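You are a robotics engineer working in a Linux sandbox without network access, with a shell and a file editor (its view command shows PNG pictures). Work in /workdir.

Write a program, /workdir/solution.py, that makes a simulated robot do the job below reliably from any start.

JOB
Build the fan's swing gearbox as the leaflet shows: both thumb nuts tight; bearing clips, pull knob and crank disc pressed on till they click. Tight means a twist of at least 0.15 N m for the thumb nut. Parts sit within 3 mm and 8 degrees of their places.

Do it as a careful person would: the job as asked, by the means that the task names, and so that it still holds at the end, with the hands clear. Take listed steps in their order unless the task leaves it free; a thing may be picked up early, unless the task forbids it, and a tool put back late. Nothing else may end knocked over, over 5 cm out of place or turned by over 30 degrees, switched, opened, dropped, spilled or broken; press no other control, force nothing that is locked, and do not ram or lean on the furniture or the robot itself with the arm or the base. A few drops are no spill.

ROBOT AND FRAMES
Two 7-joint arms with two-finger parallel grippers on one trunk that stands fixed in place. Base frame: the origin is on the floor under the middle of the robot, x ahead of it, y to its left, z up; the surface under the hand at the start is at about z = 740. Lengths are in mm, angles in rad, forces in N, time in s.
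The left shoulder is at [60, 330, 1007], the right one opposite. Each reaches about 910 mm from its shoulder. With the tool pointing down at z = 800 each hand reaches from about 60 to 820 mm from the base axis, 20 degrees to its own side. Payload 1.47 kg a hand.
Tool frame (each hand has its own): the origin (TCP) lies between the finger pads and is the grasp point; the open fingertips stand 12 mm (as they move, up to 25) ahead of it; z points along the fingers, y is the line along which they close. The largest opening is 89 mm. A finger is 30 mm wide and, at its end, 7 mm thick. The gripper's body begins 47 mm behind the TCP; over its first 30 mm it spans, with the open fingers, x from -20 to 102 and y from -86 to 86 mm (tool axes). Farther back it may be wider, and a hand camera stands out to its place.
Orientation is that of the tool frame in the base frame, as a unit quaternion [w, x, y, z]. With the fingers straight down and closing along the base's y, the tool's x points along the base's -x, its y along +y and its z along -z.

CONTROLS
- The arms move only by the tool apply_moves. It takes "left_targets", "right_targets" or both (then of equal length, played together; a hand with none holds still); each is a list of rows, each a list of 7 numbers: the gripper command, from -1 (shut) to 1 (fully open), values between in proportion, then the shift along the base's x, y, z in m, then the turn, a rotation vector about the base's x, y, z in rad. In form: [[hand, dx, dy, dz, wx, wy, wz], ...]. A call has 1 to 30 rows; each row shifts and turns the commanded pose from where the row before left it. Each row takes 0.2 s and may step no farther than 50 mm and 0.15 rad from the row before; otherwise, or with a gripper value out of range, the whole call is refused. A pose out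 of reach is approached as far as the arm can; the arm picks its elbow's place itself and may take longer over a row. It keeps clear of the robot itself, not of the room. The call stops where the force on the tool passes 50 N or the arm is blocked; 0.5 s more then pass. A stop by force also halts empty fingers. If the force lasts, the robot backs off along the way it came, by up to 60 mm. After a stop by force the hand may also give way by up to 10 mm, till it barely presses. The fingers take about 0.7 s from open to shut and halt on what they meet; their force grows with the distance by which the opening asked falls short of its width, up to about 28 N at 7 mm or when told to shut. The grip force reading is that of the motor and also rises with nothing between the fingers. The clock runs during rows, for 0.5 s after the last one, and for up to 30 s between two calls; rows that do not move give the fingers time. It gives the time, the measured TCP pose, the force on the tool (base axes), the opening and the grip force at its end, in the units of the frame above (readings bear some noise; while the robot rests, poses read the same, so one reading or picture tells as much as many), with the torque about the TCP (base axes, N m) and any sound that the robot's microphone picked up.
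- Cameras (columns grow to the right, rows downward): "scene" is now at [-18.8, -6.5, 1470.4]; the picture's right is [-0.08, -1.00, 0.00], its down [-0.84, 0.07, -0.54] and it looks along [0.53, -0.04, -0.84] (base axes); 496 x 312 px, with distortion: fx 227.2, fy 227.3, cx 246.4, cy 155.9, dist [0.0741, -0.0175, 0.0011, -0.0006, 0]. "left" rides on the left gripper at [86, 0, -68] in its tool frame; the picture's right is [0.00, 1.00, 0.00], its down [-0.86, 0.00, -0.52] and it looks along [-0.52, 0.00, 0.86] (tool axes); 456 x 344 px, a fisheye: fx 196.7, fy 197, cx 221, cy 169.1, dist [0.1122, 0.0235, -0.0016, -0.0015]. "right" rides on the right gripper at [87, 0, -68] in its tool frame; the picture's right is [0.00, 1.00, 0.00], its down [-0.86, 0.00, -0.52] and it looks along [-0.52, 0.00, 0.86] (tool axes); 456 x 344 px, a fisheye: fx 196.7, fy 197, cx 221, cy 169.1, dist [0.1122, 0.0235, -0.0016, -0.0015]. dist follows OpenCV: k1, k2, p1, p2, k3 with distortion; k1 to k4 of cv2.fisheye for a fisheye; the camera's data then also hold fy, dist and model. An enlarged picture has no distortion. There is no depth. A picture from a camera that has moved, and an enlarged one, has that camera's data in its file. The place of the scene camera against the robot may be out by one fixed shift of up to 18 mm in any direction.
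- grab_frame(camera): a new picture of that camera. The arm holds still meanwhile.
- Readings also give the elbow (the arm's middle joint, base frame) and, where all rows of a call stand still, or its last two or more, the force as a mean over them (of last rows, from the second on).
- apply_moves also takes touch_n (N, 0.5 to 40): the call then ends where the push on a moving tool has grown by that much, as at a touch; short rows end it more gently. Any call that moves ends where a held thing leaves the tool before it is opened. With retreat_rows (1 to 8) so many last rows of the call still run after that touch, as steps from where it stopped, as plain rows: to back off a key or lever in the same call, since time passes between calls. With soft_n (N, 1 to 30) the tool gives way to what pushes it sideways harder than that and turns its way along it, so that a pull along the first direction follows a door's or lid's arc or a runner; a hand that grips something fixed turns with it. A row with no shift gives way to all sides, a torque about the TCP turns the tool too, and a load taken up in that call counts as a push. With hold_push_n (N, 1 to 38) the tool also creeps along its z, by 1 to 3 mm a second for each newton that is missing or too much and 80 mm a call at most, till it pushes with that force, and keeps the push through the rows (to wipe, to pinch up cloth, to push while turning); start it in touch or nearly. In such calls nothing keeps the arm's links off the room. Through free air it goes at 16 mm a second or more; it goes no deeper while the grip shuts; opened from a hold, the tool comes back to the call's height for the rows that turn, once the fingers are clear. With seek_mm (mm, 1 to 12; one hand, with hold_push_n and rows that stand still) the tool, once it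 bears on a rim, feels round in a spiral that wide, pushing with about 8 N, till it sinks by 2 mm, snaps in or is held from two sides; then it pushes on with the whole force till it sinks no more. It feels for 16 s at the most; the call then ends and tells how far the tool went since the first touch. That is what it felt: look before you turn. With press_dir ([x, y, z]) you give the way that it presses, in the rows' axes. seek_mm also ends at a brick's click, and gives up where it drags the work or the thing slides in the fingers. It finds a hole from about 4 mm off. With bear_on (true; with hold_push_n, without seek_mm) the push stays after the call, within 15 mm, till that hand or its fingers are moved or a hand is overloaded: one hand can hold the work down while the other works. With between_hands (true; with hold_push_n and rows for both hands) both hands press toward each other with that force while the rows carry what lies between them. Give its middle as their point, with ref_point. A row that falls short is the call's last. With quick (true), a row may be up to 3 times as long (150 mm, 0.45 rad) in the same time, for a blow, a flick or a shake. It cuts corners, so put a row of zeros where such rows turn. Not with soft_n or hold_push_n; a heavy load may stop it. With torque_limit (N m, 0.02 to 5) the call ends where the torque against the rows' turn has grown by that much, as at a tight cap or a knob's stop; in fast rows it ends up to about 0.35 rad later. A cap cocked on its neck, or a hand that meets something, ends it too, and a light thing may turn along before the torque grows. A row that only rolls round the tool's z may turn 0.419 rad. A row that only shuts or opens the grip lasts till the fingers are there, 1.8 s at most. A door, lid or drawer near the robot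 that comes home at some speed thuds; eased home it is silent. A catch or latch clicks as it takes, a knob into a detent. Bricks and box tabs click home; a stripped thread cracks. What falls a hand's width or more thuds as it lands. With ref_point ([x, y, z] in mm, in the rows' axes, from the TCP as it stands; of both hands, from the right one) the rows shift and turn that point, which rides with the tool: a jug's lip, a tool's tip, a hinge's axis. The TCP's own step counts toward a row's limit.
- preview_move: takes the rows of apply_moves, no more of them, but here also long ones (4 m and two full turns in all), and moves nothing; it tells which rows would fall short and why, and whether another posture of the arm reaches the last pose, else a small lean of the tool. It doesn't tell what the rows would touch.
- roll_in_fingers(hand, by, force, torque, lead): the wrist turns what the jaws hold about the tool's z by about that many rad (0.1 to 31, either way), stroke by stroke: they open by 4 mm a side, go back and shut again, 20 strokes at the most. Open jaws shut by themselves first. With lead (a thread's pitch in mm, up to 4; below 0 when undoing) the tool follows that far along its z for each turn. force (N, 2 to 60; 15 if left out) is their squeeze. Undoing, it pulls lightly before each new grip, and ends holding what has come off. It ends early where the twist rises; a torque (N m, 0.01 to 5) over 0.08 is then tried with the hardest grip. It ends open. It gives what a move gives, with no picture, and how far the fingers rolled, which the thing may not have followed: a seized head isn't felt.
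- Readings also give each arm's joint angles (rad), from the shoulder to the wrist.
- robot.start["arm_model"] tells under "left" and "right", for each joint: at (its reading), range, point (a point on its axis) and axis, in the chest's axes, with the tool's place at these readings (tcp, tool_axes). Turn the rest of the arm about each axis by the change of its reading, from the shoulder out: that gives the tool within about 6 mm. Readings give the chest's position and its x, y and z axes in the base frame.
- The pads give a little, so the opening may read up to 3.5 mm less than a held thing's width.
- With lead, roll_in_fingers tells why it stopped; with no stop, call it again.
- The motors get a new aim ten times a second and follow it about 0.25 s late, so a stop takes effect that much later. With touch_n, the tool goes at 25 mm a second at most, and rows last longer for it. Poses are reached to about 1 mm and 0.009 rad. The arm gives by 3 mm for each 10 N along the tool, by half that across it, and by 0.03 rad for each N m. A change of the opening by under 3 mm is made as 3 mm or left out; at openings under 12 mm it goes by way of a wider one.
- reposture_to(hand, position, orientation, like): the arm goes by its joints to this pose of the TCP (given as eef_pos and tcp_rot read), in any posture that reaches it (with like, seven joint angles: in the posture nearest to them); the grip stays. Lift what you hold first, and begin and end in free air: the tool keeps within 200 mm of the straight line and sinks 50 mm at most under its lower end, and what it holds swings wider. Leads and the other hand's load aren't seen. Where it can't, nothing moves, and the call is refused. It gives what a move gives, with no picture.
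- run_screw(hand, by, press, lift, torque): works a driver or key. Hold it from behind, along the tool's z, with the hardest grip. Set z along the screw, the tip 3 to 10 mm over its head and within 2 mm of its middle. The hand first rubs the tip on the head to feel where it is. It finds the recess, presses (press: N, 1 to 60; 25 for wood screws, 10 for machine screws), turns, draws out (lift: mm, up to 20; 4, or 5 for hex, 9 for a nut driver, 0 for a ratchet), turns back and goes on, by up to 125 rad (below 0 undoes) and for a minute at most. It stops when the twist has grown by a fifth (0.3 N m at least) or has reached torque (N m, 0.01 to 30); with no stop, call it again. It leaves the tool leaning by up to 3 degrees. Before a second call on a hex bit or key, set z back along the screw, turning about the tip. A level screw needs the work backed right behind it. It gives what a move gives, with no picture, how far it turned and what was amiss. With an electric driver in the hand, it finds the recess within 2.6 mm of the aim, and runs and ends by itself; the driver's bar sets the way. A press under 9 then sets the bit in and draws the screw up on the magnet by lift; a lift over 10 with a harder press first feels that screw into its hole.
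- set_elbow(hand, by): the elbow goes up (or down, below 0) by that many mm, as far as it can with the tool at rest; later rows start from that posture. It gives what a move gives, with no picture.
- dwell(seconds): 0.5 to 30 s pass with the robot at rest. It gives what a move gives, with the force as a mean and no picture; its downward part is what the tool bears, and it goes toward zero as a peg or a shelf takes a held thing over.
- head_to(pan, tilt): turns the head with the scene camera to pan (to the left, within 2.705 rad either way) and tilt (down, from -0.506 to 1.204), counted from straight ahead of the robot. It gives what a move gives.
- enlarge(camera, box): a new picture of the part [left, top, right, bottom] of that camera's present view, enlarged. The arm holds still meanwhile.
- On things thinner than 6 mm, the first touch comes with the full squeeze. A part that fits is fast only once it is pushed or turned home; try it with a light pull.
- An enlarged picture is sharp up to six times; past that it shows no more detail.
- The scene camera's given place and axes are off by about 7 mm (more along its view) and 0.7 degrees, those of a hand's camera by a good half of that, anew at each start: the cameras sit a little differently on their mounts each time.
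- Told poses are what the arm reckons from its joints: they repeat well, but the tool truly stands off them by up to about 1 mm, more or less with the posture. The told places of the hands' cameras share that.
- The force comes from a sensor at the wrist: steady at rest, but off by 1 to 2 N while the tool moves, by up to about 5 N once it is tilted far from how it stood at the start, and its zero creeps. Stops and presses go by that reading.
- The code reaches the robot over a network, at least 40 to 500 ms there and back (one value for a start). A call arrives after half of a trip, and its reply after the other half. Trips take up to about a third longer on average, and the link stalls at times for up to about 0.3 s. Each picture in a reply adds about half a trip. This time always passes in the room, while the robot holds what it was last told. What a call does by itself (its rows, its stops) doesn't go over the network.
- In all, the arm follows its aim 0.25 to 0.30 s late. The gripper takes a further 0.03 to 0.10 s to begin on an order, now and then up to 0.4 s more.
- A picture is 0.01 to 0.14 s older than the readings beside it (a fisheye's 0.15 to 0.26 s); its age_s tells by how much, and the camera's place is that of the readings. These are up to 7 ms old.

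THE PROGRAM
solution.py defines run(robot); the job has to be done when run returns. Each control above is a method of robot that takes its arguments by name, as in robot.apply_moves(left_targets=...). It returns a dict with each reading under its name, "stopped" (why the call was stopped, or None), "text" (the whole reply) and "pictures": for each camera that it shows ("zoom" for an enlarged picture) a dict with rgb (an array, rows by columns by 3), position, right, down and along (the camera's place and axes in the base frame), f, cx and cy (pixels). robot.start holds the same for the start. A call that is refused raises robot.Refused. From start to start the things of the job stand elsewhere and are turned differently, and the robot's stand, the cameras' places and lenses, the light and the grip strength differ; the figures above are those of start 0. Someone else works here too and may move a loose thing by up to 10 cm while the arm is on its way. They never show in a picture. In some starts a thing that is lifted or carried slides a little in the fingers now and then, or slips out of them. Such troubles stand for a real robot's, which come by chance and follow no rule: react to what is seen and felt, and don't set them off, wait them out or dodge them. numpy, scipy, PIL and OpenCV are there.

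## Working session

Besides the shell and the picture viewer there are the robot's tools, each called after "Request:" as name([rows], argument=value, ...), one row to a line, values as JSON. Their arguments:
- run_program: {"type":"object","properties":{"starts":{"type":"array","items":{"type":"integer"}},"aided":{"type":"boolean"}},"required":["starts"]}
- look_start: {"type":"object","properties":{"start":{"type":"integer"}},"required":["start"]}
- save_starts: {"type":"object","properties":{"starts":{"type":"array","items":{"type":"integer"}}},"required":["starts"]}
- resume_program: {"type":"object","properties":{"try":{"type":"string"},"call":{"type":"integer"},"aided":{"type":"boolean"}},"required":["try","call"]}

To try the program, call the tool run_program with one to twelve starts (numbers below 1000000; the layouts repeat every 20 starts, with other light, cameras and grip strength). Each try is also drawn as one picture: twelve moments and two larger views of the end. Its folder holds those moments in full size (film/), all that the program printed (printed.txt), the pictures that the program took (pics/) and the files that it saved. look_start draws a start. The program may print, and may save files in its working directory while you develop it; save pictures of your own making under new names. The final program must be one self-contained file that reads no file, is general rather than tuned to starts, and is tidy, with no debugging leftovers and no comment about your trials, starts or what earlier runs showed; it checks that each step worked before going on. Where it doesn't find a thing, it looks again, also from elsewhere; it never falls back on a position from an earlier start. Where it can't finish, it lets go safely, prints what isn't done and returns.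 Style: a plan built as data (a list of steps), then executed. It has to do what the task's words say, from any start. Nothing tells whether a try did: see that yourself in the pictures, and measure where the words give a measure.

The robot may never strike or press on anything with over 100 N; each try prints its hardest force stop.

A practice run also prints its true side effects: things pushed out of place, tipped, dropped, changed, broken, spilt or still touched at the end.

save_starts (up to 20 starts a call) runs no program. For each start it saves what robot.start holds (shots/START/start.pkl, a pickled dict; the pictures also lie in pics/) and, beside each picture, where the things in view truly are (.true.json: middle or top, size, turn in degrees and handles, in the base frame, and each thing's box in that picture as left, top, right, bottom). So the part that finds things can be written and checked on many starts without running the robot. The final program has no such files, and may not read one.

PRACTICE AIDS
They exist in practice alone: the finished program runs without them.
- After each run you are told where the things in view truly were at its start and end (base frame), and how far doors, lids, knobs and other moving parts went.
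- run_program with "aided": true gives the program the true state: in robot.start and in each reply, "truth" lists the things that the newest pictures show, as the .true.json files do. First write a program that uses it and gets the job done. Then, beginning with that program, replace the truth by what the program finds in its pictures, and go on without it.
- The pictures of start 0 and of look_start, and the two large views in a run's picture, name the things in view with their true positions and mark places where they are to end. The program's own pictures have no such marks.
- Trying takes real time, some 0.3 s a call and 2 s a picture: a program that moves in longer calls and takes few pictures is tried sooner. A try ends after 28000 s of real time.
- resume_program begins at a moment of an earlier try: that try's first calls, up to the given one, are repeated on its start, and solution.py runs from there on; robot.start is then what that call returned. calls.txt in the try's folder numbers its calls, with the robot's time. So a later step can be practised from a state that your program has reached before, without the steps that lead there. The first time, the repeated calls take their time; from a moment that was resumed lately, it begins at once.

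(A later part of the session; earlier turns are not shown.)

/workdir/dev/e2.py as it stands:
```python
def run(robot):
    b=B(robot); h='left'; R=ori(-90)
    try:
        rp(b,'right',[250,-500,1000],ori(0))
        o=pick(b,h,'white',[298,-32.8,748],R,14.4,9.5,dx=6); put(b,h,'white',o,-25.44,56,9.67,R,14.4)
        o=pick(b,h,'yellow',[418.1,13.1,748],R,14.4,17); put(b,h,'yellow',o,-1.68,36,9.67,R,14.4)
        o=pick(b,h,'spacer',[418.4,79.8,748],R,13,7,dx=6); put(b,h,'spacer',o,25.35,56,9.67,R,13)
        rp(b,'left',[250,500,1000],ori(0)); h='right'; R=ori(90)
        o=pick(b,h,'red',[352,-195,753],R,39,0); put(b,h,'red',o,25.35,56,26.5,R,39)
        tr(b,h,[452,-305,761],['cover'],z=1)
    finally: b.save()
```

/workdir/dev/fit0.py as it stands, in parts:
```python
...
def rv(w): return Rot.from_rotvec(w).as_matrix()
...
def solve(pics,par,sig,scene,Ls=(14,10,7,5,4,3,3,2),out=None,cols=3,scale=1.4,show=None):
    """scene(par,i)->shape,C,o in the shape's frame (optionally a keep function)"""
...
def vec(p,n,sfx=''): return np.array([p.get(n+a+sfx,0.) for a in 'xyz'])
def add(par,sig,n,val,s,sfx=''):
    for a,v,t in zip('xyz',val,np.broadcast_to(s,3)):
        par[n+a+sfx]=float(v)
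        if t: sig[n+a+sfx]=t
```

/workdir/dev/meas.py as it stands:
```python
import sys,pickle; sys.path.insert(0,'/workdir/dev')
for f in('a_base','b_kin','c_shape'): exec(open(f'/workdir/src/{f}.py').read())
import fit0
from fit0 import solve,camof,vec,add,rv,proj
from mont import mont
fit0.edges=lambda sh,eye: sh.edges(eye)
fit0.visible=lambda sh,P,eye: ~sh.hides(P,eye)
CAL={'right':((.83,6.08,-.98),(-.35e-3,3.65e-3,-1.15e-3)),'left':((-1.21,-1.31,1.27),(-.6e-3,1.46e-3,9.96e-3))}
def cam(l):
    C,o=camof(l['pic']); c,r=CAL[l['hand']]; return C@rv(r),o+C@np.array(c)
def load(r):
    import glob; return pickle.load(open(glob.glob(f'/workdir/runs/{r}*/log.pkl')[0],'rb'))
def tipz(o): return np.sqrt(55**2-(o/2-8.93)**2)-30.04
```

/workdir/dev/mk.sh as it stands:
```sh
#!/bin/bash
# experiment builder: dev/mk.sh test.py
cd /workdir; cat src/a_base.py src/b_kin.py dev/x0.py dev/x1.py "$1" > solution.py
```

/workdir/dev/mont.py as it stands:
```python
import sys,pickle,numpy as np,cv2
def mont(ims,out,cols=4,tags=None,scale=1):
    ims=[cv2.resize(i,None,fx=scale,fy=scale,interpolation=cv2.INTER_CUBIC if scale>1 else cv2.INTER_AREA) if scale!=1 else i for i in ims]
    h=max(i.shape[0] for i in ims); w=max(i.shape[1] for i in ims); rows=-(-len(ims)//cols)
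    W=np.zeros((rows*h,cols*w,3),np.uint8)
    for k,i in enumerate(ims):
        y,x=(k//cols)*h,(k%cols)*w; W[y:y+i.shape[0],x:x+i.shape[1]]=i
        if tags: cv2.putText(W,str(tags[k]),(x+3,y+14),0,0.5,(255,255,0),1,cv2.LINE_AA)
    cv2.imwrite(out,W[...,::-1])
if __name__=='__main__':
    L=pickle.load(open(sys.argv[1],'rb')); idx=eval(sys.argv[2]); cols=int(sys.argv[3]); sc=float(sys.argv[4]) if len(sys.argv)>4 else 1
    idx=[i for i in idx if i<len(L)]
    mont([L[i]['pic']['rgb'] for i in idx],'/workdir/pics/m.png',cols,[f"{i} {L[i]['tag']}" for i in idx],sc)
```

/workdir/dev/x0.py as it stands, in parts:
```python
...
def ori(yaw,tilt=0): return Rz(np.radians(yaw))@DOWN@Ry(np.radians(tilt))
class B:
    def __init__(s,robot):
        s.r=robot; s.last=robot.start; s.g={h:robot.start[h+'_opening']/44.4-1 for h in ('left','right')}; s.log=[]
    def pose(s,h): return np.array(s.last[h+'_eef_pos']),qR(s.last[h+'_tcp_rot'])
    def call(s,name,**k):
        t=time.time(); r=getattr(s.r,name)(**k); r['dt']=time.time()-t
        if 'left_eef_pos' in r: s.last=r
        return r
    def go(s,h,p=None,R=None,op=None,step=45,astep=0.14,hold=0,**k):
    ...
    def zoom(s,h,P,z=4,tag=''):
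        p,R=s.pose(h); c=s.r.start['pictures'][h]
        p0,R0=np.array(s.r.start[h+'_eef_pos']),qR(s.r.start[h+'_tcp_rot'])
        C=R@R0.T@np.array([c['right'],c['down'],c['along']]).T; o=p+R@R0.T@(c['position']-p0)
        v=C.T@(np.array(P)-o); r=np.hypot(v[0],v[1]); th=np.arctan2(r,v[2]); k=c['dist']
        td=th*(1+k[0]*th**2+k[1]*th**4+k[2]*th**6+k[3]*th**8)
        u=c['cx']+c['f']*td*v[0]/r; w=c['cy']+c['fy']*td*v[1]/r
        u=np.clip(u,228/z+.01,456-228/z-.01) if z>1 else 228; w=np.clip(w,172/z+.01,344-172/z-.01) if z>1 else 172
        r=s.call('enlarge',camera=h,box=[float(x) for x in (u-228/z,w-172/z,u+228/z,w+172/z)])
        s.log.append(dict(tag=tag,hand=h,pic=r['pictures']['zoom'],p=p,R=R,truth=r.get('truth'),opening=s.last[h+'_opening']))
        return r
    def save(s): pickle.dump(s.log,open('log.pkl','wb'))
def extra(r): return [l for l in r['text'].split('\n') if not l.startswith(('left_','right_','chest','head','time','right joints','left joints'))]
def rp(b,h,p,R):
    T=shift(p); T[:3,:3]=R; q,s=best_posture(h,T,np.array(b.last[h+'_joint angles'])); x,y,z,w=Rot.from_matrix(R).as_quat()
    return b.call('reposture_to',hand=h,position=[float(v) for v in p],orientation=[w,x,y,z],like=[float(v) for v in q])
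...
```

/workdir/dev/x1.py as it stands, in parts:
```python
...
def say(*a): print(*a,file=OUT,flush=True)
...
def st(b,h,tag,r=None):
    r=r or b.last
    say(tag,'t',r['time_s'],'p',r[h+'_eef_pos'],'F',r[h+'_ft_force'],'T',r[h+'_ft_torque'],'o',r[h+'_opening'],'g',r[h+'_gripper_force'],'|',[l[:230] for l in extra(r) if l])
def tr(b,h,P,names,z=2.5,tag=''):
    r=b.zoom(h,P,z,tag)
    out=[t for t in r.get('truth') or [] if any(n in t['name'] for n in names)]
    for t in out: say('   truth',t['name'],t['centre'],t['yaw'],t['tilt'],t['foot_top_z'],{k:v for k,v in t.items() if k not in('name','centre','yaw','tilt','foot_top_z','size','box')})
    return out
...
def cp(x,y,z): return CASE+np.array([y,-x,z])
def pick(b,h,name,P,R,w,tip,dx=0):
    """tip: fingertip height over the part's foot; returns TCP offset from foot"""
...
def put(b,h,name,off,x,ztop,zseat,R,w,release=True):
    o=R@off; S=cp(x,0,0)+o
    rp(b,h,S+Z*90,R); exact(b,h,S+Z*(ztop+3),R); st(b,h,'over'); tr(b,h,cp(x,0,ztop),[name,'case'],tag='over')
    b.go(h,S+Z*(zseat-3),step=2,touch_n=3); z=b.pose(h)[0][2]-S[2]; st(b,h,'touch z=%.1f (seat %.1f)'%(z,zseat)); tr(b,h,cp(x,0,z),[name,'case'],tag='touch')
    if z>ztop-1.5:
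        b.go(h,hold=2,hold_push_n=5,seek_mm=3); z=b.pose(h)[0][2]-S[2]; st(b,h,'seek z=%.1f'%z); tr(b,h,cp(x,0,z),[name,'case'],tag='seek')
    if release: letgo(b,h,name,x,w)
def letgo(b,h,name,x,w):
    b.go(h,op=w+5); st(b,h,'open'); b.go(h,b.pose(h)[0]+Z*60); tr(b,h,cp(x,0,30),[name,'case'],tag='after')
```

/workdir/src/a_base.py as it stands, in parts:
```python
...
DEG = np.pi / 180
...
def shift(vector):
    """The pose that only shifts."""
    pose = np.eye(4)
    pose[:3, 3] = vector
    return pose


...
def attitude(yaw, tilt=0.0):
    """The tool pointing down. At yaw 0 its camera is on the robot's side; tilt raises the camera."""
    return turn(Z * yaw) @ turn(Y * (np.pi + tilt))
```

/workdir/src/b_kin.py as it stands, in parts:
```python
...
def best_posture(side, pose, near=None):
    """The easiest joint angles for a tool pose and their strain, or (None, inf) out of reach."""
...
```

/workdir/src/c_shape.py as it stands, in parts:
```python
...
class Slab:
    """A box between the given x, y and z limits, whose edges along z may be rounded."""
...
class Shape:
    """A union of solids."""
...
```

View /workdir/pics/m.png

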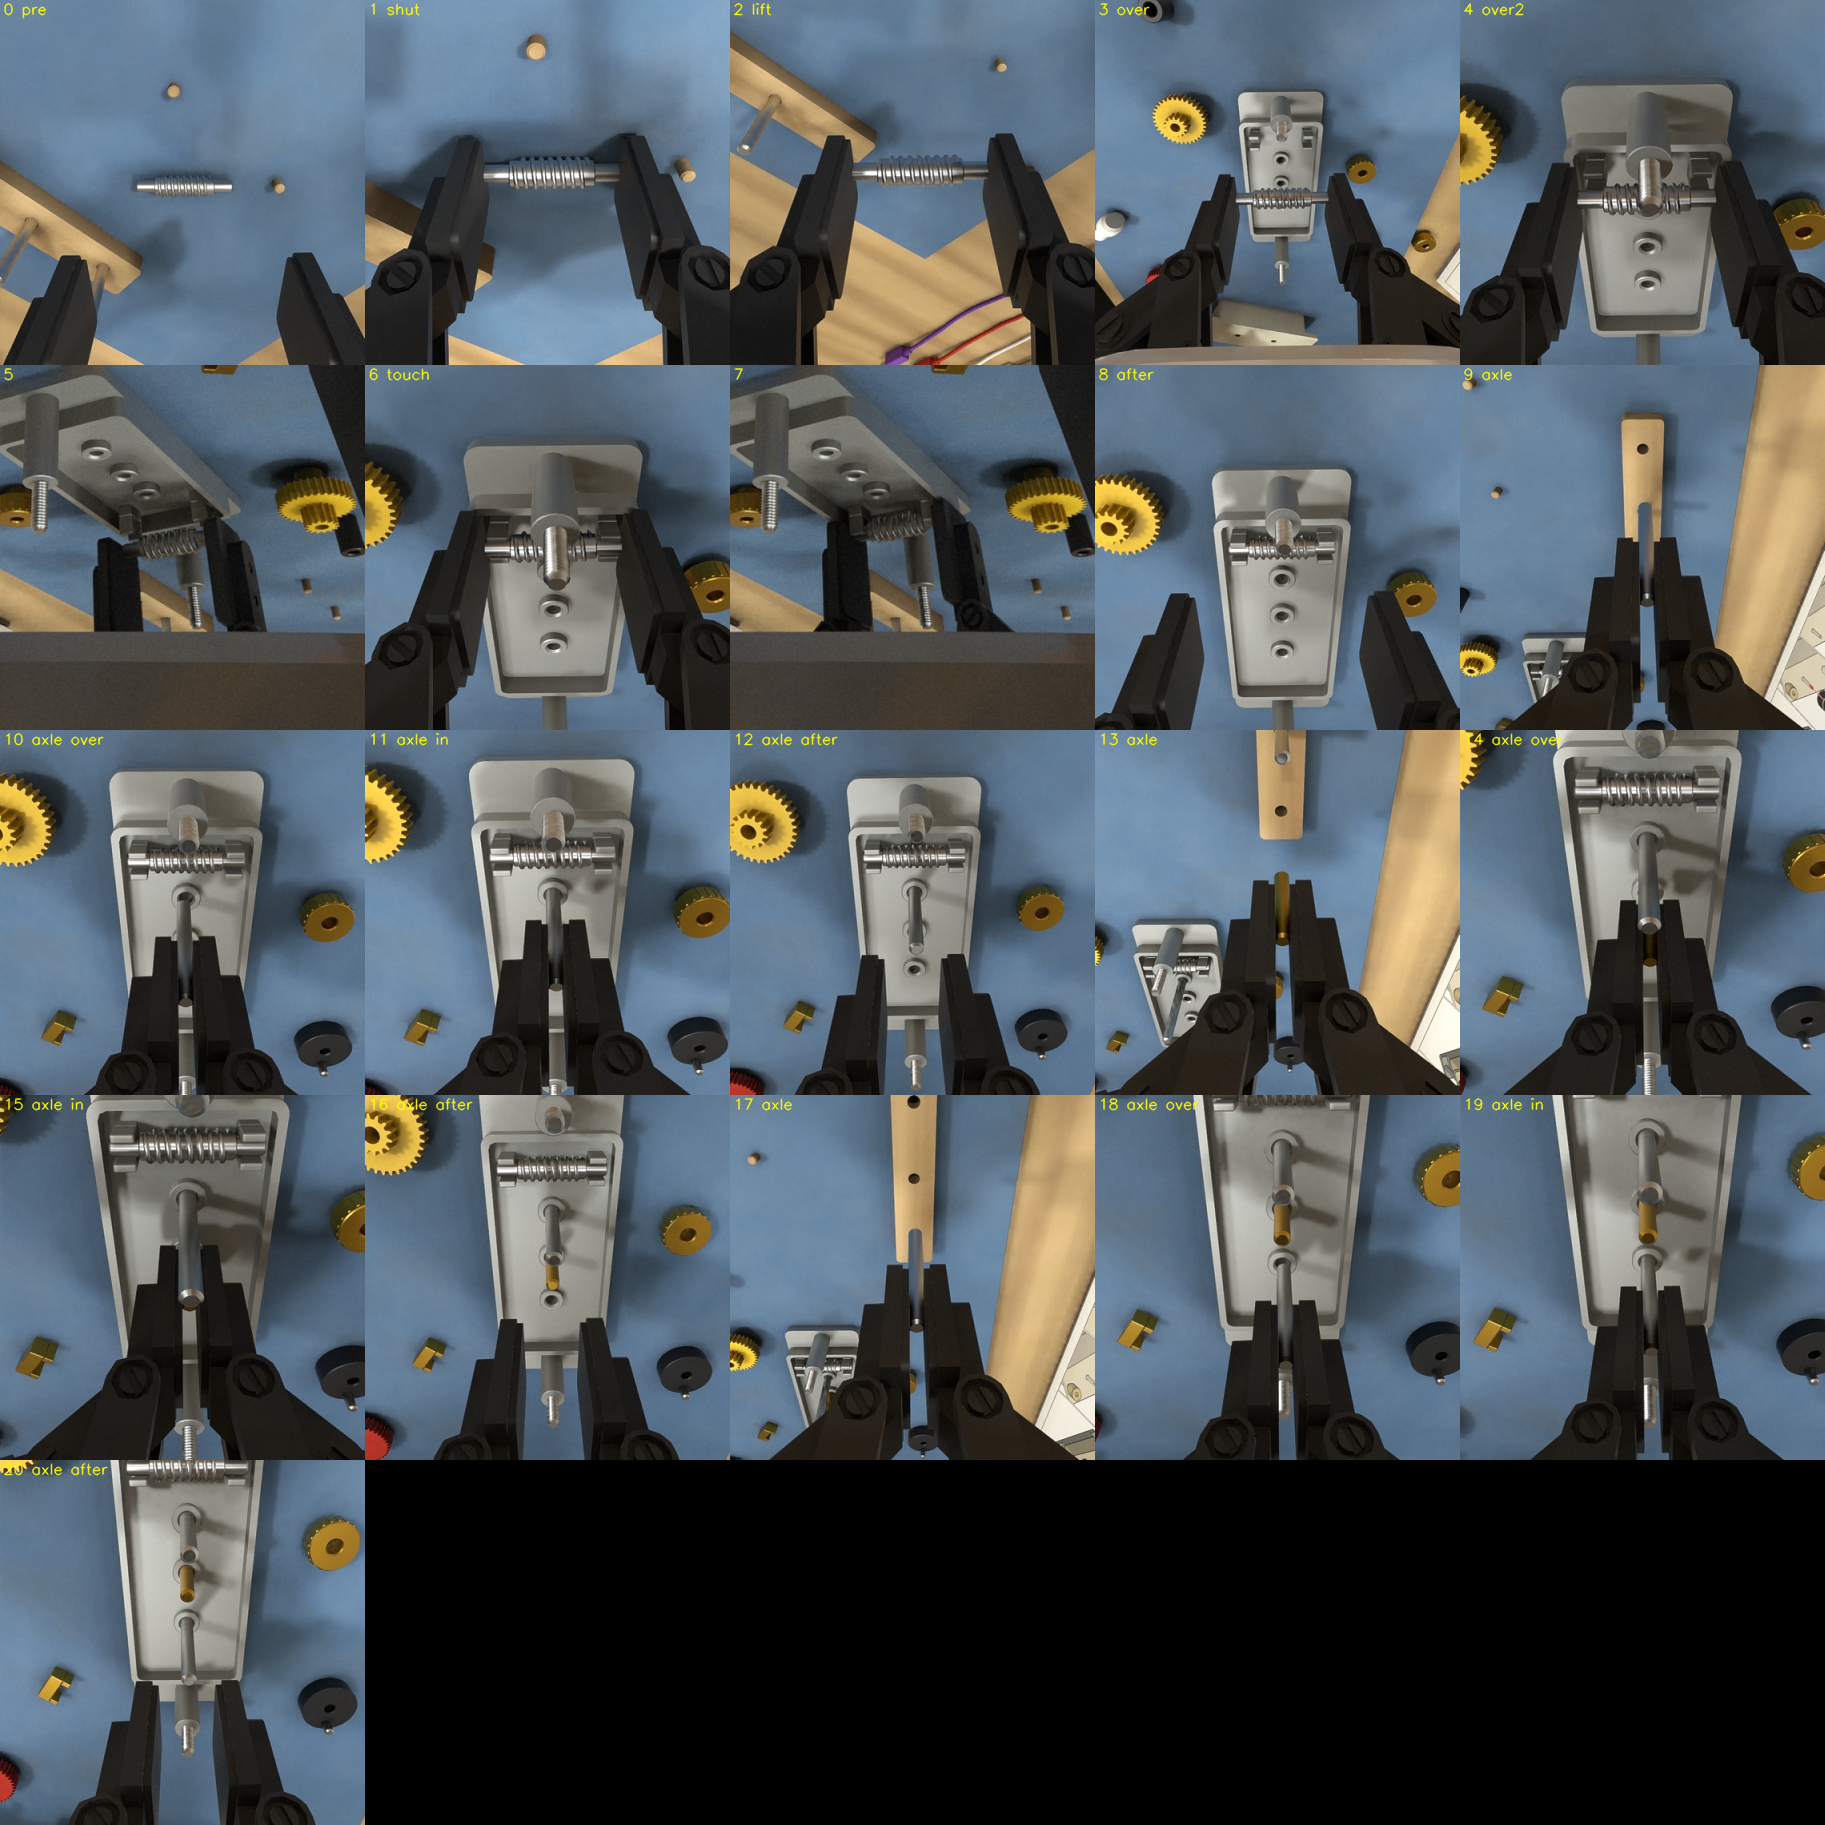

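```bash
cd /workdir && python3 - <<'EOF'
s=open('dev/x0.py').read()
s=s.replace("c=s.r.start['pictures'][h]","c=s.pics[h]")
s=s.replace("; s.log=[]\n","; s.log=[]\n        s.pics={h:(robot.start.get('pictures') or {}).get(h) or robot.grab_frame(camera=h)['pictures'][h] for h in ('left','right')}\n")
open('dev/x0.py','w').write(s)
s=open('dev/e2.py').read()
s=s.replace("        rp(b,'right',[250,-500,1000],ori(0))\n","""        say(b.last['right_joint angles'],b.last['left_joint angles'],best_posture('right',shift([250,-500,1000])@attitude(0)))
        for hh,p,a in (('right',[250,-500,1000],0),('right',[350,-500,950],0),('left',[450,100,900],-90),('right',[250,-500,1000],0),('right',[350,-500,950],0)):
            try: rp(b,hh,p,ori(a)); say('ok',hh,p,b.last[hh+'_joint angles'])
            except robot.Refused as e: say('refused',hh,p,e)
""").replace("rp(b,'left',[250,500,1000]","rp(b,'left',[350,500,950]")
open('dev/e2.py','w').write(s)
EOF
dev/mk.sh dev/e2.py; rm pics/m.png
```

```text
(no output)
```

Request:
resume_program(try="011_start0", call=86, aided=true)

```text
start 0: the program ran to its end; ended at 228 s after 103 calls; force stops 0; side effects: none; picture: runs/013_start0/film.png
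truly, at the start (base frame, mm): steel worm middle [498.0, 210.0, 753.0], turned -137.0 degrees; long steel axle middle [562.0, 209.0, 775.0], turned -90.0 degrees; long steel axle middle [562.0, 165.0, 775.0], turned -90.0 degrees; white worm wheel middle [298.0, -33.0, 756.0], turned 173.0 degrees; yellow double gear middle [418.0, 13.0, 760.0], turned 26.0 degrees; gear spacer middle [418.0, 80.0, 756.0], turned -167.0 degrees; large red gear middle [352.0, -195.0, 757.0], turned -90.0 degrees; clutch sleeve middle [271.0, 23.0, 749.0], turned -90.0 degrees; gear cover middle [464.0, -275.0, 761.0], turned -8.0 degrees; bearing clip middle [412.0, -119.0, 752.0], turned -126.0 degrees; bearing clip middle [513.0, 323.0, 752.0], turned -143.0 degrees; thumb nut middle [640.0, -142.0, 746.0], turned -89.0 degrees; thumb nut middle [552.0, -36.0, 754.0], turned 124.0 degrees; pull knob middle [324.0, -102.0, 758.0], turned -137.0 degrees; crank disc middle [571.0, -134.0, 757.0], turned -93.0 degrees; gear case middle [487.0, -50.0, 774.0], turned -90.0 degrees
truly, at the end (base frame, mm): steel worm middle [487.0, -3.0, 762.0], turned 90.0 degrees; long steel axle middle [487.0, -24.0, 777.0], turned -91.0 degrees; short brass axle middle [487.0, -48.0, 767.0], turned -89.0 degrees; long steel axle middle [487.0, -75.0, 777.0], turned -90.0 degrees; white worm wheel middle [487.0, -24.0, 766.0], turned 173.0 degrees; yellow double gear middle [487.0, -48.0, 770.0], turned 25.0 degrees; gear spacer middle [487.0, -75.0, 766.0], turned -166.0 degrees; large red gear middle [487.0, -75.0, 779.0], turned -90.0 degrees; clutch sleeve middle [271.0, 24.0, 749.0], turned -93.0 degrees; gear cover middle [452.0, -305.0, 761.0], turned -23.0 degrees; bearing clip middle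 [412.0, -119.0, 752.0], turned -126.0 degrees; thumb nut middle [640.0, -142.0, 746.0], turned -89.0 degrees; thumb nut middle [552.0, -36.0, 754.0], turned 124.0 degrees; pull knob middle [322.0, -100.0, 758.0], turned 133.0 degrees; crank disc middle [571.0, -134.0, 757.0], turned -93.0 degrees; gear case middle [487.0, -50.0, 774.0], turned -90.0 degrees
```

```bash
cd /workdir && d=$(ls -d runs/* | tail -1); grep -v "gear case \[487.0, -50.0, 774.0\] -90" $d/out.txt | cut -c1-220; python3 dev/mont.py $d/log.pkl "range(25)" 5 .6
```

```text
[-1.986, 0.438, 2.032, 2.744, -0.48, 0.55, 2.56] [0.257, 0.595, 0.611, 1.682, -0.398, 0.988, 2.58] (array([ 2.79,  0.83,  2.86,  2.59, -0.21,  1.37,  2.64]), np.float64(0.8224227882624676))
refused right [250, -500, 1000] it found no way there; nothing moved
ok right [350, -500, 950] [-2.84, 0.604, 2.407, 2.494, -0.431, 1.157, 2.988]
ok left [450, 100, 900] [-0.922, 0.298, 1.513, 2.206, -0.37, 0.946, 2.381]
refused right [250, -500, 1000] it found no way there; nothing moved
ok right [350, -500, 950] [-2.84, 0.604, 2.407, 2.494, -0.431, 1.157, 2.988]
   truth white worm wheel [298.0, -33.0, 756.0] 173.0 0 [748.0, 765.0] {}
shut white t 121.9 p [298.4, -38.5, 782.1] F [0.0, 0.2, 0.0] T [-0.03, 0.0, 0.0] o 13.2 g 27.9 | []
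   truth white worm wheel [298.0, -27.0, 852.0] 173.0 0 [844.0, 861.0] {}
over t 130.4 p [486.8, -29.5, 841.9] F [0.1, 0.1, 0.0] T [-0.02, 0.02, -0.01] o 13.2 g 28.3 | []
   truth white worm wheel [486.0, -24.0, 816.0] 173.0 0 [807.0, 824.0] {}
touch z=10.1 (seat 9.7) t 136.9 p [487.0, -29.8, 792.2] F [0.0, 0.0, 0.7] T [-0.02, 0.02, -0.01] o 13.2 g 27.4 | ["stopped in row 27 (left hand): the force on the tool changed by as much as was asked; the commanded pose 
   truth white worm wheel [487.0, -24.0, 766.0] 173.0 0 [758.0, 775.0] {}
open t 138.2 p [487.0, -29.7, 792.2] F [0.1, 0.2, 0.0] T [-0.04, 0.02, -0.01] o 19.1 g 0.1 | []
   truth white worm wheel [487.0, -24.0, 766.0] 173.0 0 [758.0, 775.0] {}
   truth yellow double gear [418.0, 13.0, 760.0] 26.0 0 [748.0, 772.0] {}
shut yellow t 151.7 p [417.9, 13.0, 790.2] F [0.0, 0.1, 0.1] T [-0.02, 0.02, 0.0] o 12.4 g 27.8 | []
   truth yellow double gear [419.0, 13.0, 848.0] 26.0 1 [835.0, 860.0] {}
over t 158.6 p [487.6, -48.5, 830.0] F [0.2, 0.1, -0.2] T [-0.02, 0.02, 0.0] o 12.4 g 27.9 | []
   truth yellow double gear [487.0, -48.0, 800.0] 26.0 1 [787.0, 812.0] {}
touch z=10.2 (seat 9.7) t 163.2 p [487.3, -49.0, 800.4] F [0.2, -0.1, 0.4] T [-0.01, 0.02, 0.01] o 12.4 g 28.6 | ["stopped in row 17 (left hand): the force on the tool changed by as much as was asked; the commanded pose 
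   truth yellow double gear [487.0, -48.0, 770.0] 25.0 1 [758.0, 782.0] {}
open t 164.5 p [487.3, -49.0, 800.4] F [0.3, 0.0, 0.1] T [-0.01, 0.04, 0.0] o 19.5 g 0.0 | []
   truth yellow double gear [487.0, -48.0, 770.0] 25.0 0 [758.0, 782.0] {}
   truth gear spacer [418.0, 80.0, 756.0] -167.0 0 [748.0, 765.0] {}
shut spacer t 178.9 p [417.5, 73.8, 779.6] F [0.1, -0.1, 0.0] T [0.01, 0.02, 0.0] o 12.8 g 28.0 | []
   truth gear spacer [418.0, 86.0, 855.0] -166.0 0 [846.0, 863.0] {}
over t 184.8 p [487.0, -81.6, 838.6] F [-0.2, 0.1, -0.1] T [-0.01, -0.03, 0.01] o 12.8 g 27.8 | []
   truth gear spacer [487.0, -75.0, 815.0] -167.0 0 [806.0, 824.0] {}
touch z=10.4 (seat 9.7) t 191.2 p [487.1, -82.0, 790.0] F [0.3, 0.1, 0.3] T [-0.03, 0.02, 0.0] o 12.4 g 28.3 | ["stopped in row 27 (left hand): the force on the tool changed by as much as was asked; the commanded pose no
   truth gear spacer [487.0, -76.0, 767.0] -166.0 0 [758.0, 775.0] {}
open t 192.5 p [487.0, -82.0, 790.0] F [0.0, 0.1, -0.1] T [-0.02, 0.0, 0.0] o 17.6 g 0.1 | []
   truth gear spacer [487.0, -76.0, 766.0] -166.0 0 [758.0, 775.0] {}
   truth large red gear [352.0, -195.0, 757.0] -90.0 0 [753.0, 761.0] {}
shut red t 212.3 p [352.5, -194.6, 776.3] F [-0.2, 0.1, 0.9] T [-0.03, 0.02, 0.01] o 39.3 g 27.9 | []
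   truth large red gear [351.0, -195.0, 864.0] -90.0 0 [859.0, 868.0] {}
over t 220.5 p [487.1, -75.3, 830.7] F [0.0, 0.1, 0.4] T [-0.03, 0.01, 0.01] o 39.3 g 27.8 | []
   truth large red gear [487.0, -75.0, 812.0] -90.0 0 [807.0, 816.0] {}
touch z=26.9 (seat 26.5) t 225.1 p [486.9, -74.7, 798.2] F [0.1, 0.2, 0.9] T [-0.04, 0.02, 0.02] o 39.3 g 28.1 | ["stopped in row 18 (right hand): the force on the tool changed by as much as was asked; the commanded pose
   truth large red gear [487.0, -75.0, 779.0] -90.0 0 [775.0, 783.0] {}
open t 226.8 p [486.9, -74.7, 798.2] F [0.1, 0.1, 0.5] T [-0.02, 0.02, 0.01] o 44.1 g 0.1 | []
   truth large red gear [487.0, -75.0, 779.0] -90.0 0 [775.0, 783.0] {}
   truth gear cover [452.0, -305.0, 761.0] -23.0 0 [748.0, 775.0] {}
```

```bash
cd /workdir && tail -2 runs/013_start0/calls.txt; cat > dev/t.py <<'EOF'
exec(open('/workdir/dev/meas.py').read())
L=load('013'); l=L[-1]; par={};sig={}
add(par,sig,'p',[452,-305,748],[2,2,0]); add(par,sig,'w',[0,0,-23*DEG],[0,0,.1])
sh=Shape(Slab((-80,80),(-29.5,29.5),(22.7,26.7),6,samples=20))
def scene(p,k):
    C,o=cam(l); R=rv(vec(p,'w')); return sh,R.T@C,R.T@(o-vec(p,'p'))
print(solve([l['pic']],par,sig,scene,Ls=(4,3,2)),par['wz']/DEG)
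EOF
python3 dev/t.py
cat > dev/e3.py <<'EOF'
def run(robot):
    b=B(robot); h='right'; R=ori(90)
    try:
        o=pick(b,h,'cover',[452,-305,748],ori(157),59,14); put(b,h,'cover',o,0,56-22.7,14,R,59)
        for P,x in (([552,-35.6,748],70.95),([640,-142,740],-70.95)):
            o=pick(b,h,'nut',P,R if x>0 else ori(0),22,4); put(b,h,'nut',o,x,53,40.7,R,22,release=False)
            for k in range(3):
                b.call('roll_in_fingers',hand=h,by=31,force=20,torque=0.2,lead=1.5); st(b,h,'roll z=%.1f'%(b.pose(h)[0][2]-748+o[2])); say(extra(b.last)); tr(b,h,cp(x,0,45),['nut','case'],tag='rolled')
                if 'no stop' not in b.last['text']: break
            letgo(b,h,'nut',x,30)
        o=pick(b,h,'crank',[571.2,-133.8,748],ori(87),32,1.5); put(b,h,'crank',o,25.35,56,40.7,R,32,release=False)
        for f in (10,15,20,25,30,35):
            b.go(h,hold=3,hold_push_n=f); st(b,h,'push %d z=%.1f'%(f,b.pose(h)[0][2]-748+o[2])); tr(b,h,cp(25,0,45),['crank','case'],tag='pushed')
            if 'click' in b.last['text']: break
        letgo(b,h,'crank',25,34)
    finally: b.save()
EOF
dev/mk.sh dev/e3.py
```

```text
186 228.1 s enlarge
187 228.3 s enlarge
res [0.12]
{'px': np.float64(451.7035323003851), 'py': np.float64(-303.90160971174464), 'pz': 748.0, 'wx': 0.0, 'wy': 0.0, 'wz': np.float64(-0.3978192947690063)} -22.793366599134888
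```

View /workdir/pics/m.png

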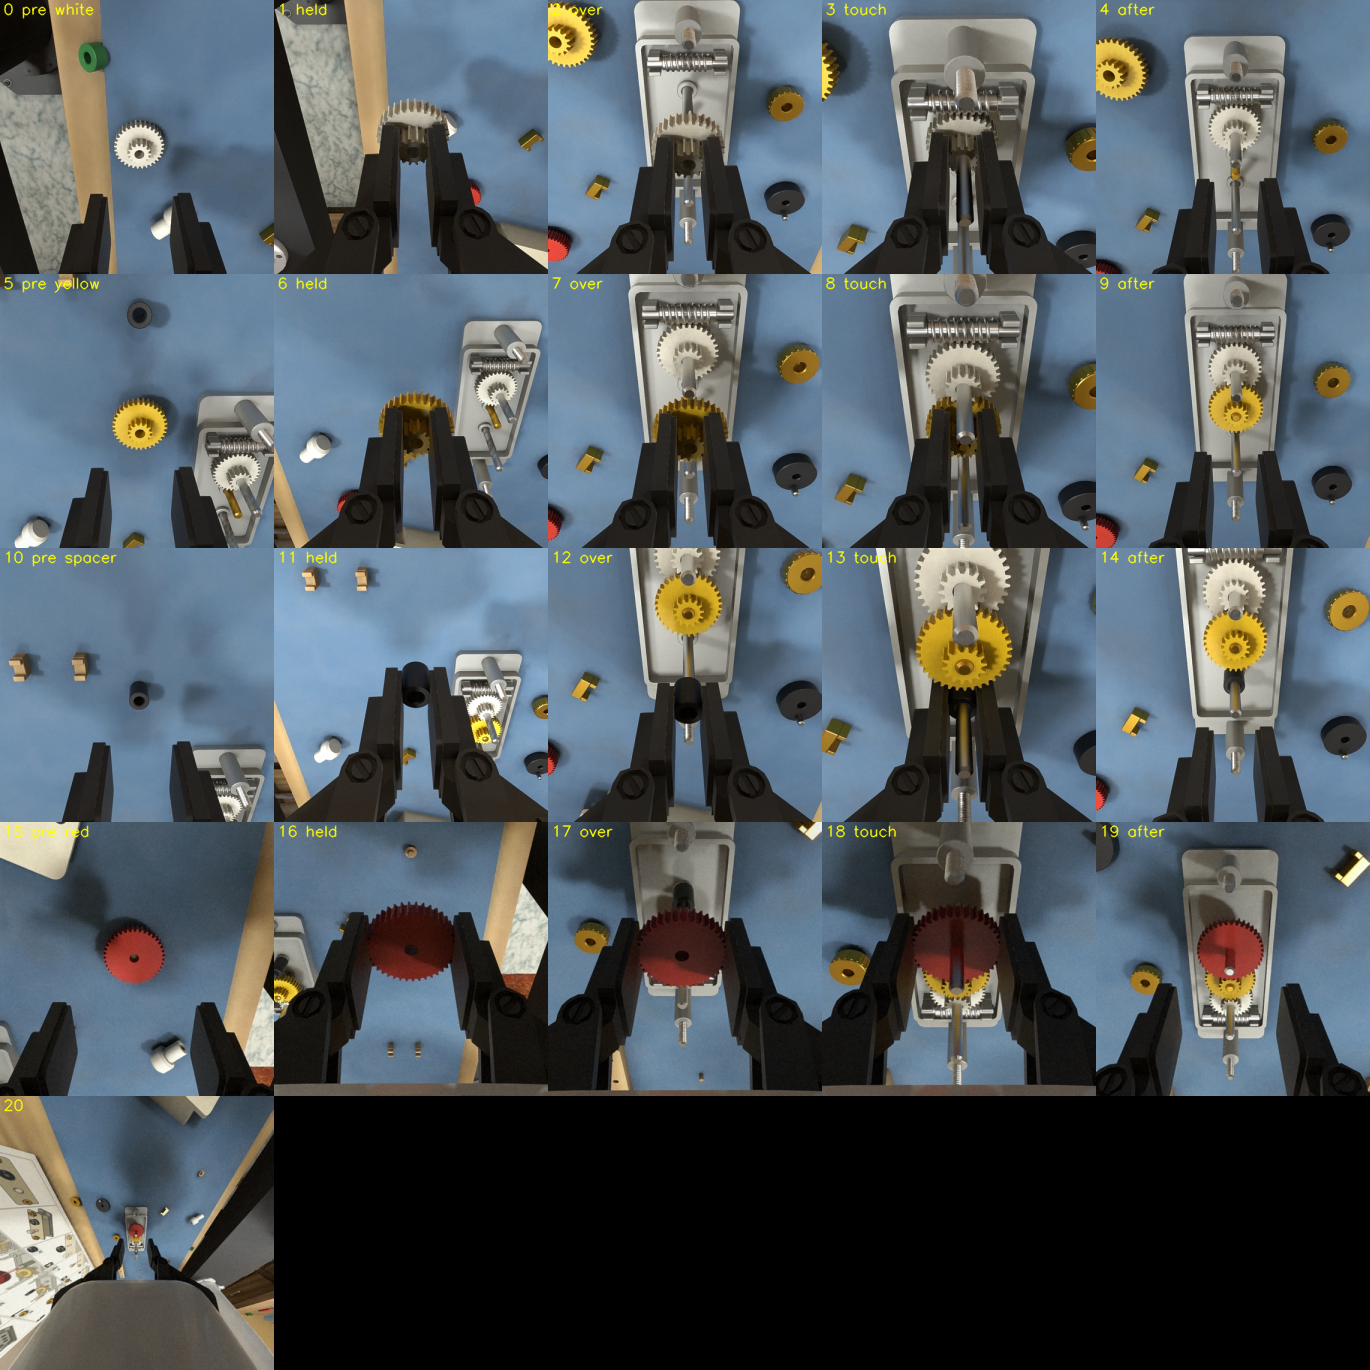

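Request:
resume_program(try="013_start0", call=185, aided=true)

```text
start 0: the program ran to its end; ended at 383 s after 114 calls; force stops 0; side effects: none; picture: runs/014_start0/film.png
truly, at the start (base frame, mm): steel worm middle [498.0, 210.0, 753.0], turned -137.0 degrees; long steel axle middle [562.0, 209.0, 775.0], turned -90.0 degrees; long steel axle middle [562.0, 165.0, 775.0], turned -90.0 degrees; white worm wheel middle [298.0, -33.0, 756.0], turned 173.0 degrees; yellow double gear middle [418.0, 13.0, 760.0], turned 26.0 degrees; gear spacer middle [418.0, 80.0, 756.0], turned -167.0 degrees; large red gear middle [352.0, -195.0, 757.0], turned -90.0 degrees; clutch sleeve middle [271.0, 23.0, 749.0], turned -90.0 degrees; gear cover middle [464.0, -275.0, 761.0], turned -8.0 degrees; bearing clip middle [412.0, -119.0, 752.0], turned -126.0 degrees; bearing clip middle [513.0, 323.0, 752.0], turned -143.0 degrees; thumb nut middle [640.0, -142.0, 746.0], turned -89.0 degrees; thumb nut middle [552.0, -36.0, 754.0], turned 124.0 degrees; pull knob middle [324.0, -102.0, 758.0], turned -137.0 degrees; crank disc middle [571.0, -134.0, 757.0], turned -93.0 degrees; gear case middle [487.0, -50.0, 774.0], turned -90.0 degrees
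truly, at the end (base frame, mm): steel worm middle [504.0, 148.0, 762.0], turned 83.0 degrees; long steel axle middle [502.0, 127.0, 777.0], turned -104.0 degrees; long steel axle middle [495.0, 77.0, 777.0], turned -96.0 degrees; white worm wheel middle [501.0, 128.0, 766.0], turned 167.0 degrees; yellow double gear middle [498.0, 104.0, 770.0], turned 18.0 degrees; gear spacer middle [495.0, 77.0, 766.0], turned -175.0 degrees; large red gear middle [487.0, -76.0, 752.0], turned -91.0 degrees; clutch sleeve middle [271.0, 24.0, 749.0], turned -93.0 degrees; gear cover middle [491.0, -50.0, 768.0], turned -93.0 degrees; bearing clip middle [412.0, -119.0, 752.0], turned -126.0 degrees; bearing clip middle [513.0, 323.0, 752.0], turned -143.0 degrees; thumb nut middle [497.0, 12.0, 794.0], turned 56.0 degrees; thumb nut middle [502.0, -160.0, 754.0], turned -98.0 degrees; pull knob middle [322.0, -100.0, 758.0], turned 133.0 degrees; crank disc middle [488.0, -75.0, 787.0], turned -90.0 degrees; blue work board middle [452.0, -50.0, 750.0], turned -90.0 degrees
```

```bash
cd /workdir && d=$(ls -d runs/* | tail -1); grep -v "gear case \[487.0, -50.0, 774.0\] -90" $d/out.txt | cut -c1-620; python3 dev/mont.py $d/log.pkl "range(30)" 6 .55
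```

```text
   truth gear cover [452.0, -305.0, 761.0] -23.0 0 [748.0, 775.0] {}
shut cover t 241.1 p [452.3, -304.7, 782.8] F [-0.1, 0.6, 0.6] T [-0.08, -0.01, 0.01] o 59.2 g 27.3 | []
   truth gear cover [452.0, -305.0, 856.0] -23.0 0 [843.0, 870.0] {}
over t 249.3 p [487.6, -50.1, 819.0] F [0.0, 0.1, -0.5] T [-0.02, 0.01, 0.01] o 59.2 g 27.3 | []
   truth gear cover [487.0, -50.0, 797.0] -90.0 0 [784.0, 811.0] {}
touch z=29.1 (seat 14.0) t 251.3 p [487.9, -50.9, 811.9] F [-0.6, -1.1, -0.5] T [-0.05, -0.04, 0.03] o 59.2 g 27.4 | ["stopped in row 5 (right hand): the force on the tool changed by as much as was asked; the commanded pose now lies on the row's line, as far along as the tool got"]
   truth gear cover [488.0, -51.0, 790.0] -90.0 0 [777.0, 804.0] {}
open t 252.6 p [487.5, -49.6, 812.7] F [-0.1, 0.0, 0.3] T [0.0, 0.0, 0.0] o 64.5 g 0.0 | []
   truth gear cover [487.0, -50.0, 768.0] -90.0 6 [746.0, 789.0] {}
   truth thumb nut [640.0, -142.0, 746.0] -89.0 0 [740.0, 753.0] {}
   truth thumb nut [552.0, -36.0, 754.0] 124.0 0 [748.0, 761.0] {}
shut nut t 266.0 p [552.1, -36.2, 776.5] F [0.1, -0.3, 0.7] T [0.04, 0.01, -0.01] o 22.1 g 28.0 | []
   truth thumb nut [640.0, -142.0, 746.0] -89.0 0 [740.0, 753.0] {}
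   truth thumb nut [552.0, -35.0, 856.0] 124.0 0 [849.0, 862.0] {}
over t 273.3 p [486.3, -121.7, 832.1] F [0.5, -0.1, 0.2] T [0.0, 0.07, 0.02] o 22.1 g 28.1 | []
   truth thumb nut [640.0, -142.0, 746.0] -89.0 0 [740.0, 753.0] {}
   truth thumb nut [486.0, -121.0, 810.0] 124.0 1 [804.0, 817.0] {}
touch z=37.6 (seat 40.7) t 276.1 p [487.8, -122.5, 814.1] F [-0.4, -0.3, -0.1] T [0.03, -0.05, -0.01] o 22.1 g 28.3 | []
   truth thumb nut [640.0, -142.0, 746.0] -89.0 0 [740.0, 753.0] {}
   truth thumb nut [488.0, -122.0, 792.0] 124.0 1 [785.0, 799.0] {}
roll z=34.6 t 292.9 p [486.5, -122.7, 811.1] F [-0.2, -0.1, 0.5] T [0.01, -0.02, 0.02] o 0.0 g 22.8 | ['fingers rolled: 0.524', 'strokes: 1', 'stopped: the grip shut on nothing']
['fingers rolled: 0.524', 'strokes: 1', 'stopped: the grip shut on nothing']
   truth thumb nut [640.0, -142.0, 746.0] -89.0 0 [740.0, 753.0] {}
   truth thumb nut [492.0, -134.0, 779.0] 102.0 8 [770.0, 787.0] {}
open t 294.4 p [486.5, -122.7, 811.1] F [0.1, -0.2, 0.4] T [0.01, 0.01, 0.01] o 34.9 g 0.0 | []
   truth thumb nut [640.0, -142.0, 746.0] -89.0 0 [740.0, 753.0] {}
   truth thumb nut [502.0, -160.0, 754.0] -98.0 180 [748.0, 761.0] {}
   truth thumb nut [640.0, -142.0, 746.0] -89.0 0 [740.0, 753.0] {}
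   truth thumb nut [502.0, -160.0, 754.0] -98.0 180 [748.0, 761.0] {}
shut nut t 310.1 p [641.2, -140.3, 773.6] F [-4.6, -0.6, 18.9] T [-0.27, 0.42, -0.04] o 22.1 g 27.8 | []
   truth thumb nut [638.0, -143.0, 841.0] -90.0 4 [834.0, 849.0] {}
   truth thumb nut [502.0, -160.0, 754.0] -98.0 180 [748.0, 761.0] {}
over t 322.2 p [486.8, 22.3, 838.4] F [-0.2, -0.1, -0.1] T [-0.01, -0.04, 0.0] o 22.1 g 28.1 | []
   truth thumb nut [487.0, 21.0, 812.0] 1.0 4 [804.0, 819.0] {}
   truth thumb nut [502.0, -160.0, 754.0] -98.0 180 [748.0, 761.0] {}
touch z=48.2 (seat 40.7) t 324.4 p [486.5, 22.4, 829.8] F [0.3, -0.1, 0.9] T [0.01, 0.02, 0.01] o 22.1 g 27.5 | ["stopped in row 7 (right hand): the force on the tool changed by as much as was asked; the commanded pose now lies on the row's line, as far along as the tool got"]
   truth thumb nut [487.0, 21.0, 803.0] 1.0 4 [795.0, 811.0] {}
   truth thumb nut [502.0, -160.0, 754.0] -98.0 180 [748.0, 761.0] {}
roll z=48.4 t 340.1 p [485.4, 23.5, 830.0] F [-0.1, -0.3, 0.5] T [0.03, -0.02, 0.0] o 0.0 g 22.9 | ['fingers rolled: 0.0', 'strokes: 0', 'stopped: the grip shut on nothing']
['fingers rolled: 0.0', 'strokes: 0', 'stopped: the grip shut on nothing']
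   truth thumb nut [496.0, 12.0, 794.0] 56.0 6 [786.0, 802.0] {}
   truth thumb nut [502.0, -160.0, 754.0] -98.0 180 [748.0, 761.0] {}
   truth gear case [498.0, 102.0, 774.0] -98.0 0 [748.0, 801.0] {}
open t 341.6 p [485.4, 23.5, 830.0] F [0.0, 0.0, 0.6] T [-0.01, 0.0, 0.0] o 34.9 g 0.1 | []
   truth thumb nut [496.0, 12.0, 794.0] 56.0 6 [786.0, 802.0] {}
   truth thumb nut [502.0, -160.0, 754.0] -98.0 180 [748.0, 761.0] {}
   truth crank disc [571.0, -134.0, 757.0] -93.0 0 [748.0, 766.0] {}
shut crank t 358.3 p [571.3, -133.5, 774.7] F [-0.1, -0.3, 0.6] T [0.04, -0.03, -0.01] o 31.9 g 27.7 | []
   truth crank disc [571.0, -134.0, 860.0] -93.0 0 [851.0, 869.0] {}
over t 365.2 p [487.0, -75.2, 833.8] F [0.1, -0.2, 0.3] T [0.01, 0.01, 0.0] o 31.9 g 27.7 | []
   truth crank disc [487.0, -75.0, 816.0] -90.0 0 [807.0, 825.0] {}
touch z=37.5 (seat 40.7) t 368.4 p [486.3, -74.9, 812.2] F [-0.2, -0.1, 0.5] T [0.0, -0.03, 0.0] o 31.9 g 27.6 | []
   truth crank disc [486.0, -75.0, 795.0] -90.0 0 [785.0, 804.0] {}
push 10 z=30.2 t 370.1 p [487.2, -75.1, 804.9] F [-4.8, -4.4, 11.1] T [0.12, -0.03, 0.01] o 31.9 g 27.6 | []
   truth crank disc [487.0, -75.0, 787.0] -90.0 6 [777.0, 798.0] {}
push 15 z=30.2 t 371.9 p [487.2, -75.0, 804.9] F [-6.1, -5.0, 14.3] T [0.12, 0.02, -0.03] o 31.9 g 28.0 | []
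   truth crank disc [487.0, -75.0, 787.0] -90.0 6 [777.0, 798.0] {}
push 20 z=30.2 t 373.6 p [487.2, -75.0, 804.9] F [-8.0, -6.3, 18.8] T [0.1, 0.06, -0.03] o 31.9 g 27.8 | []
   truth crank disc [487.0, -75.0, 787.0] -90.0 6 [777.0, 798.0] {}
push 25 z=30.2 t 375.3 p [487.3, -75.0, 804.9] F [-10.4, -8.6, 26.0] T [0.12, 0.16, -0.05] o 31.9 g 27.6 | []
   truth crank disc [487.0, -75.0, 787.0] -90.0 6 [777.0, 798.0] {}
push 30 z=30.1 t 377.1 p [487.3, -74.9, 804.8] F [-10.3, -9.6, 29.6] T [0.11, 0.23, -0.04] o 31.9 g 27.3 | []
   truth crank disc [487.0, -75.0, 787.0] -90.0 6 [777.0, 798.0] {}
push 35 z=30.1 t 378.8 p [487.4, -74.9, 804.8] F [-11.5, -11.2, 33.9] T [0.09, 0.37, -0.03] o 31.9 g 27.7 | []
   truth crank disc [487.0, -75.0, 787.0] -90.0 6 [777.0, 798.0] {}
open t 381.1 p [488.3, -74.8, 805.1] F [0.0, -0.3, 0.4] T [0.05, 0.0, 0.0] o 38.9 g 0.2 | []
   truth crank disc [488.0, -75.0, 787.0] -90.0 6 [777.0, 798.0] {}
```

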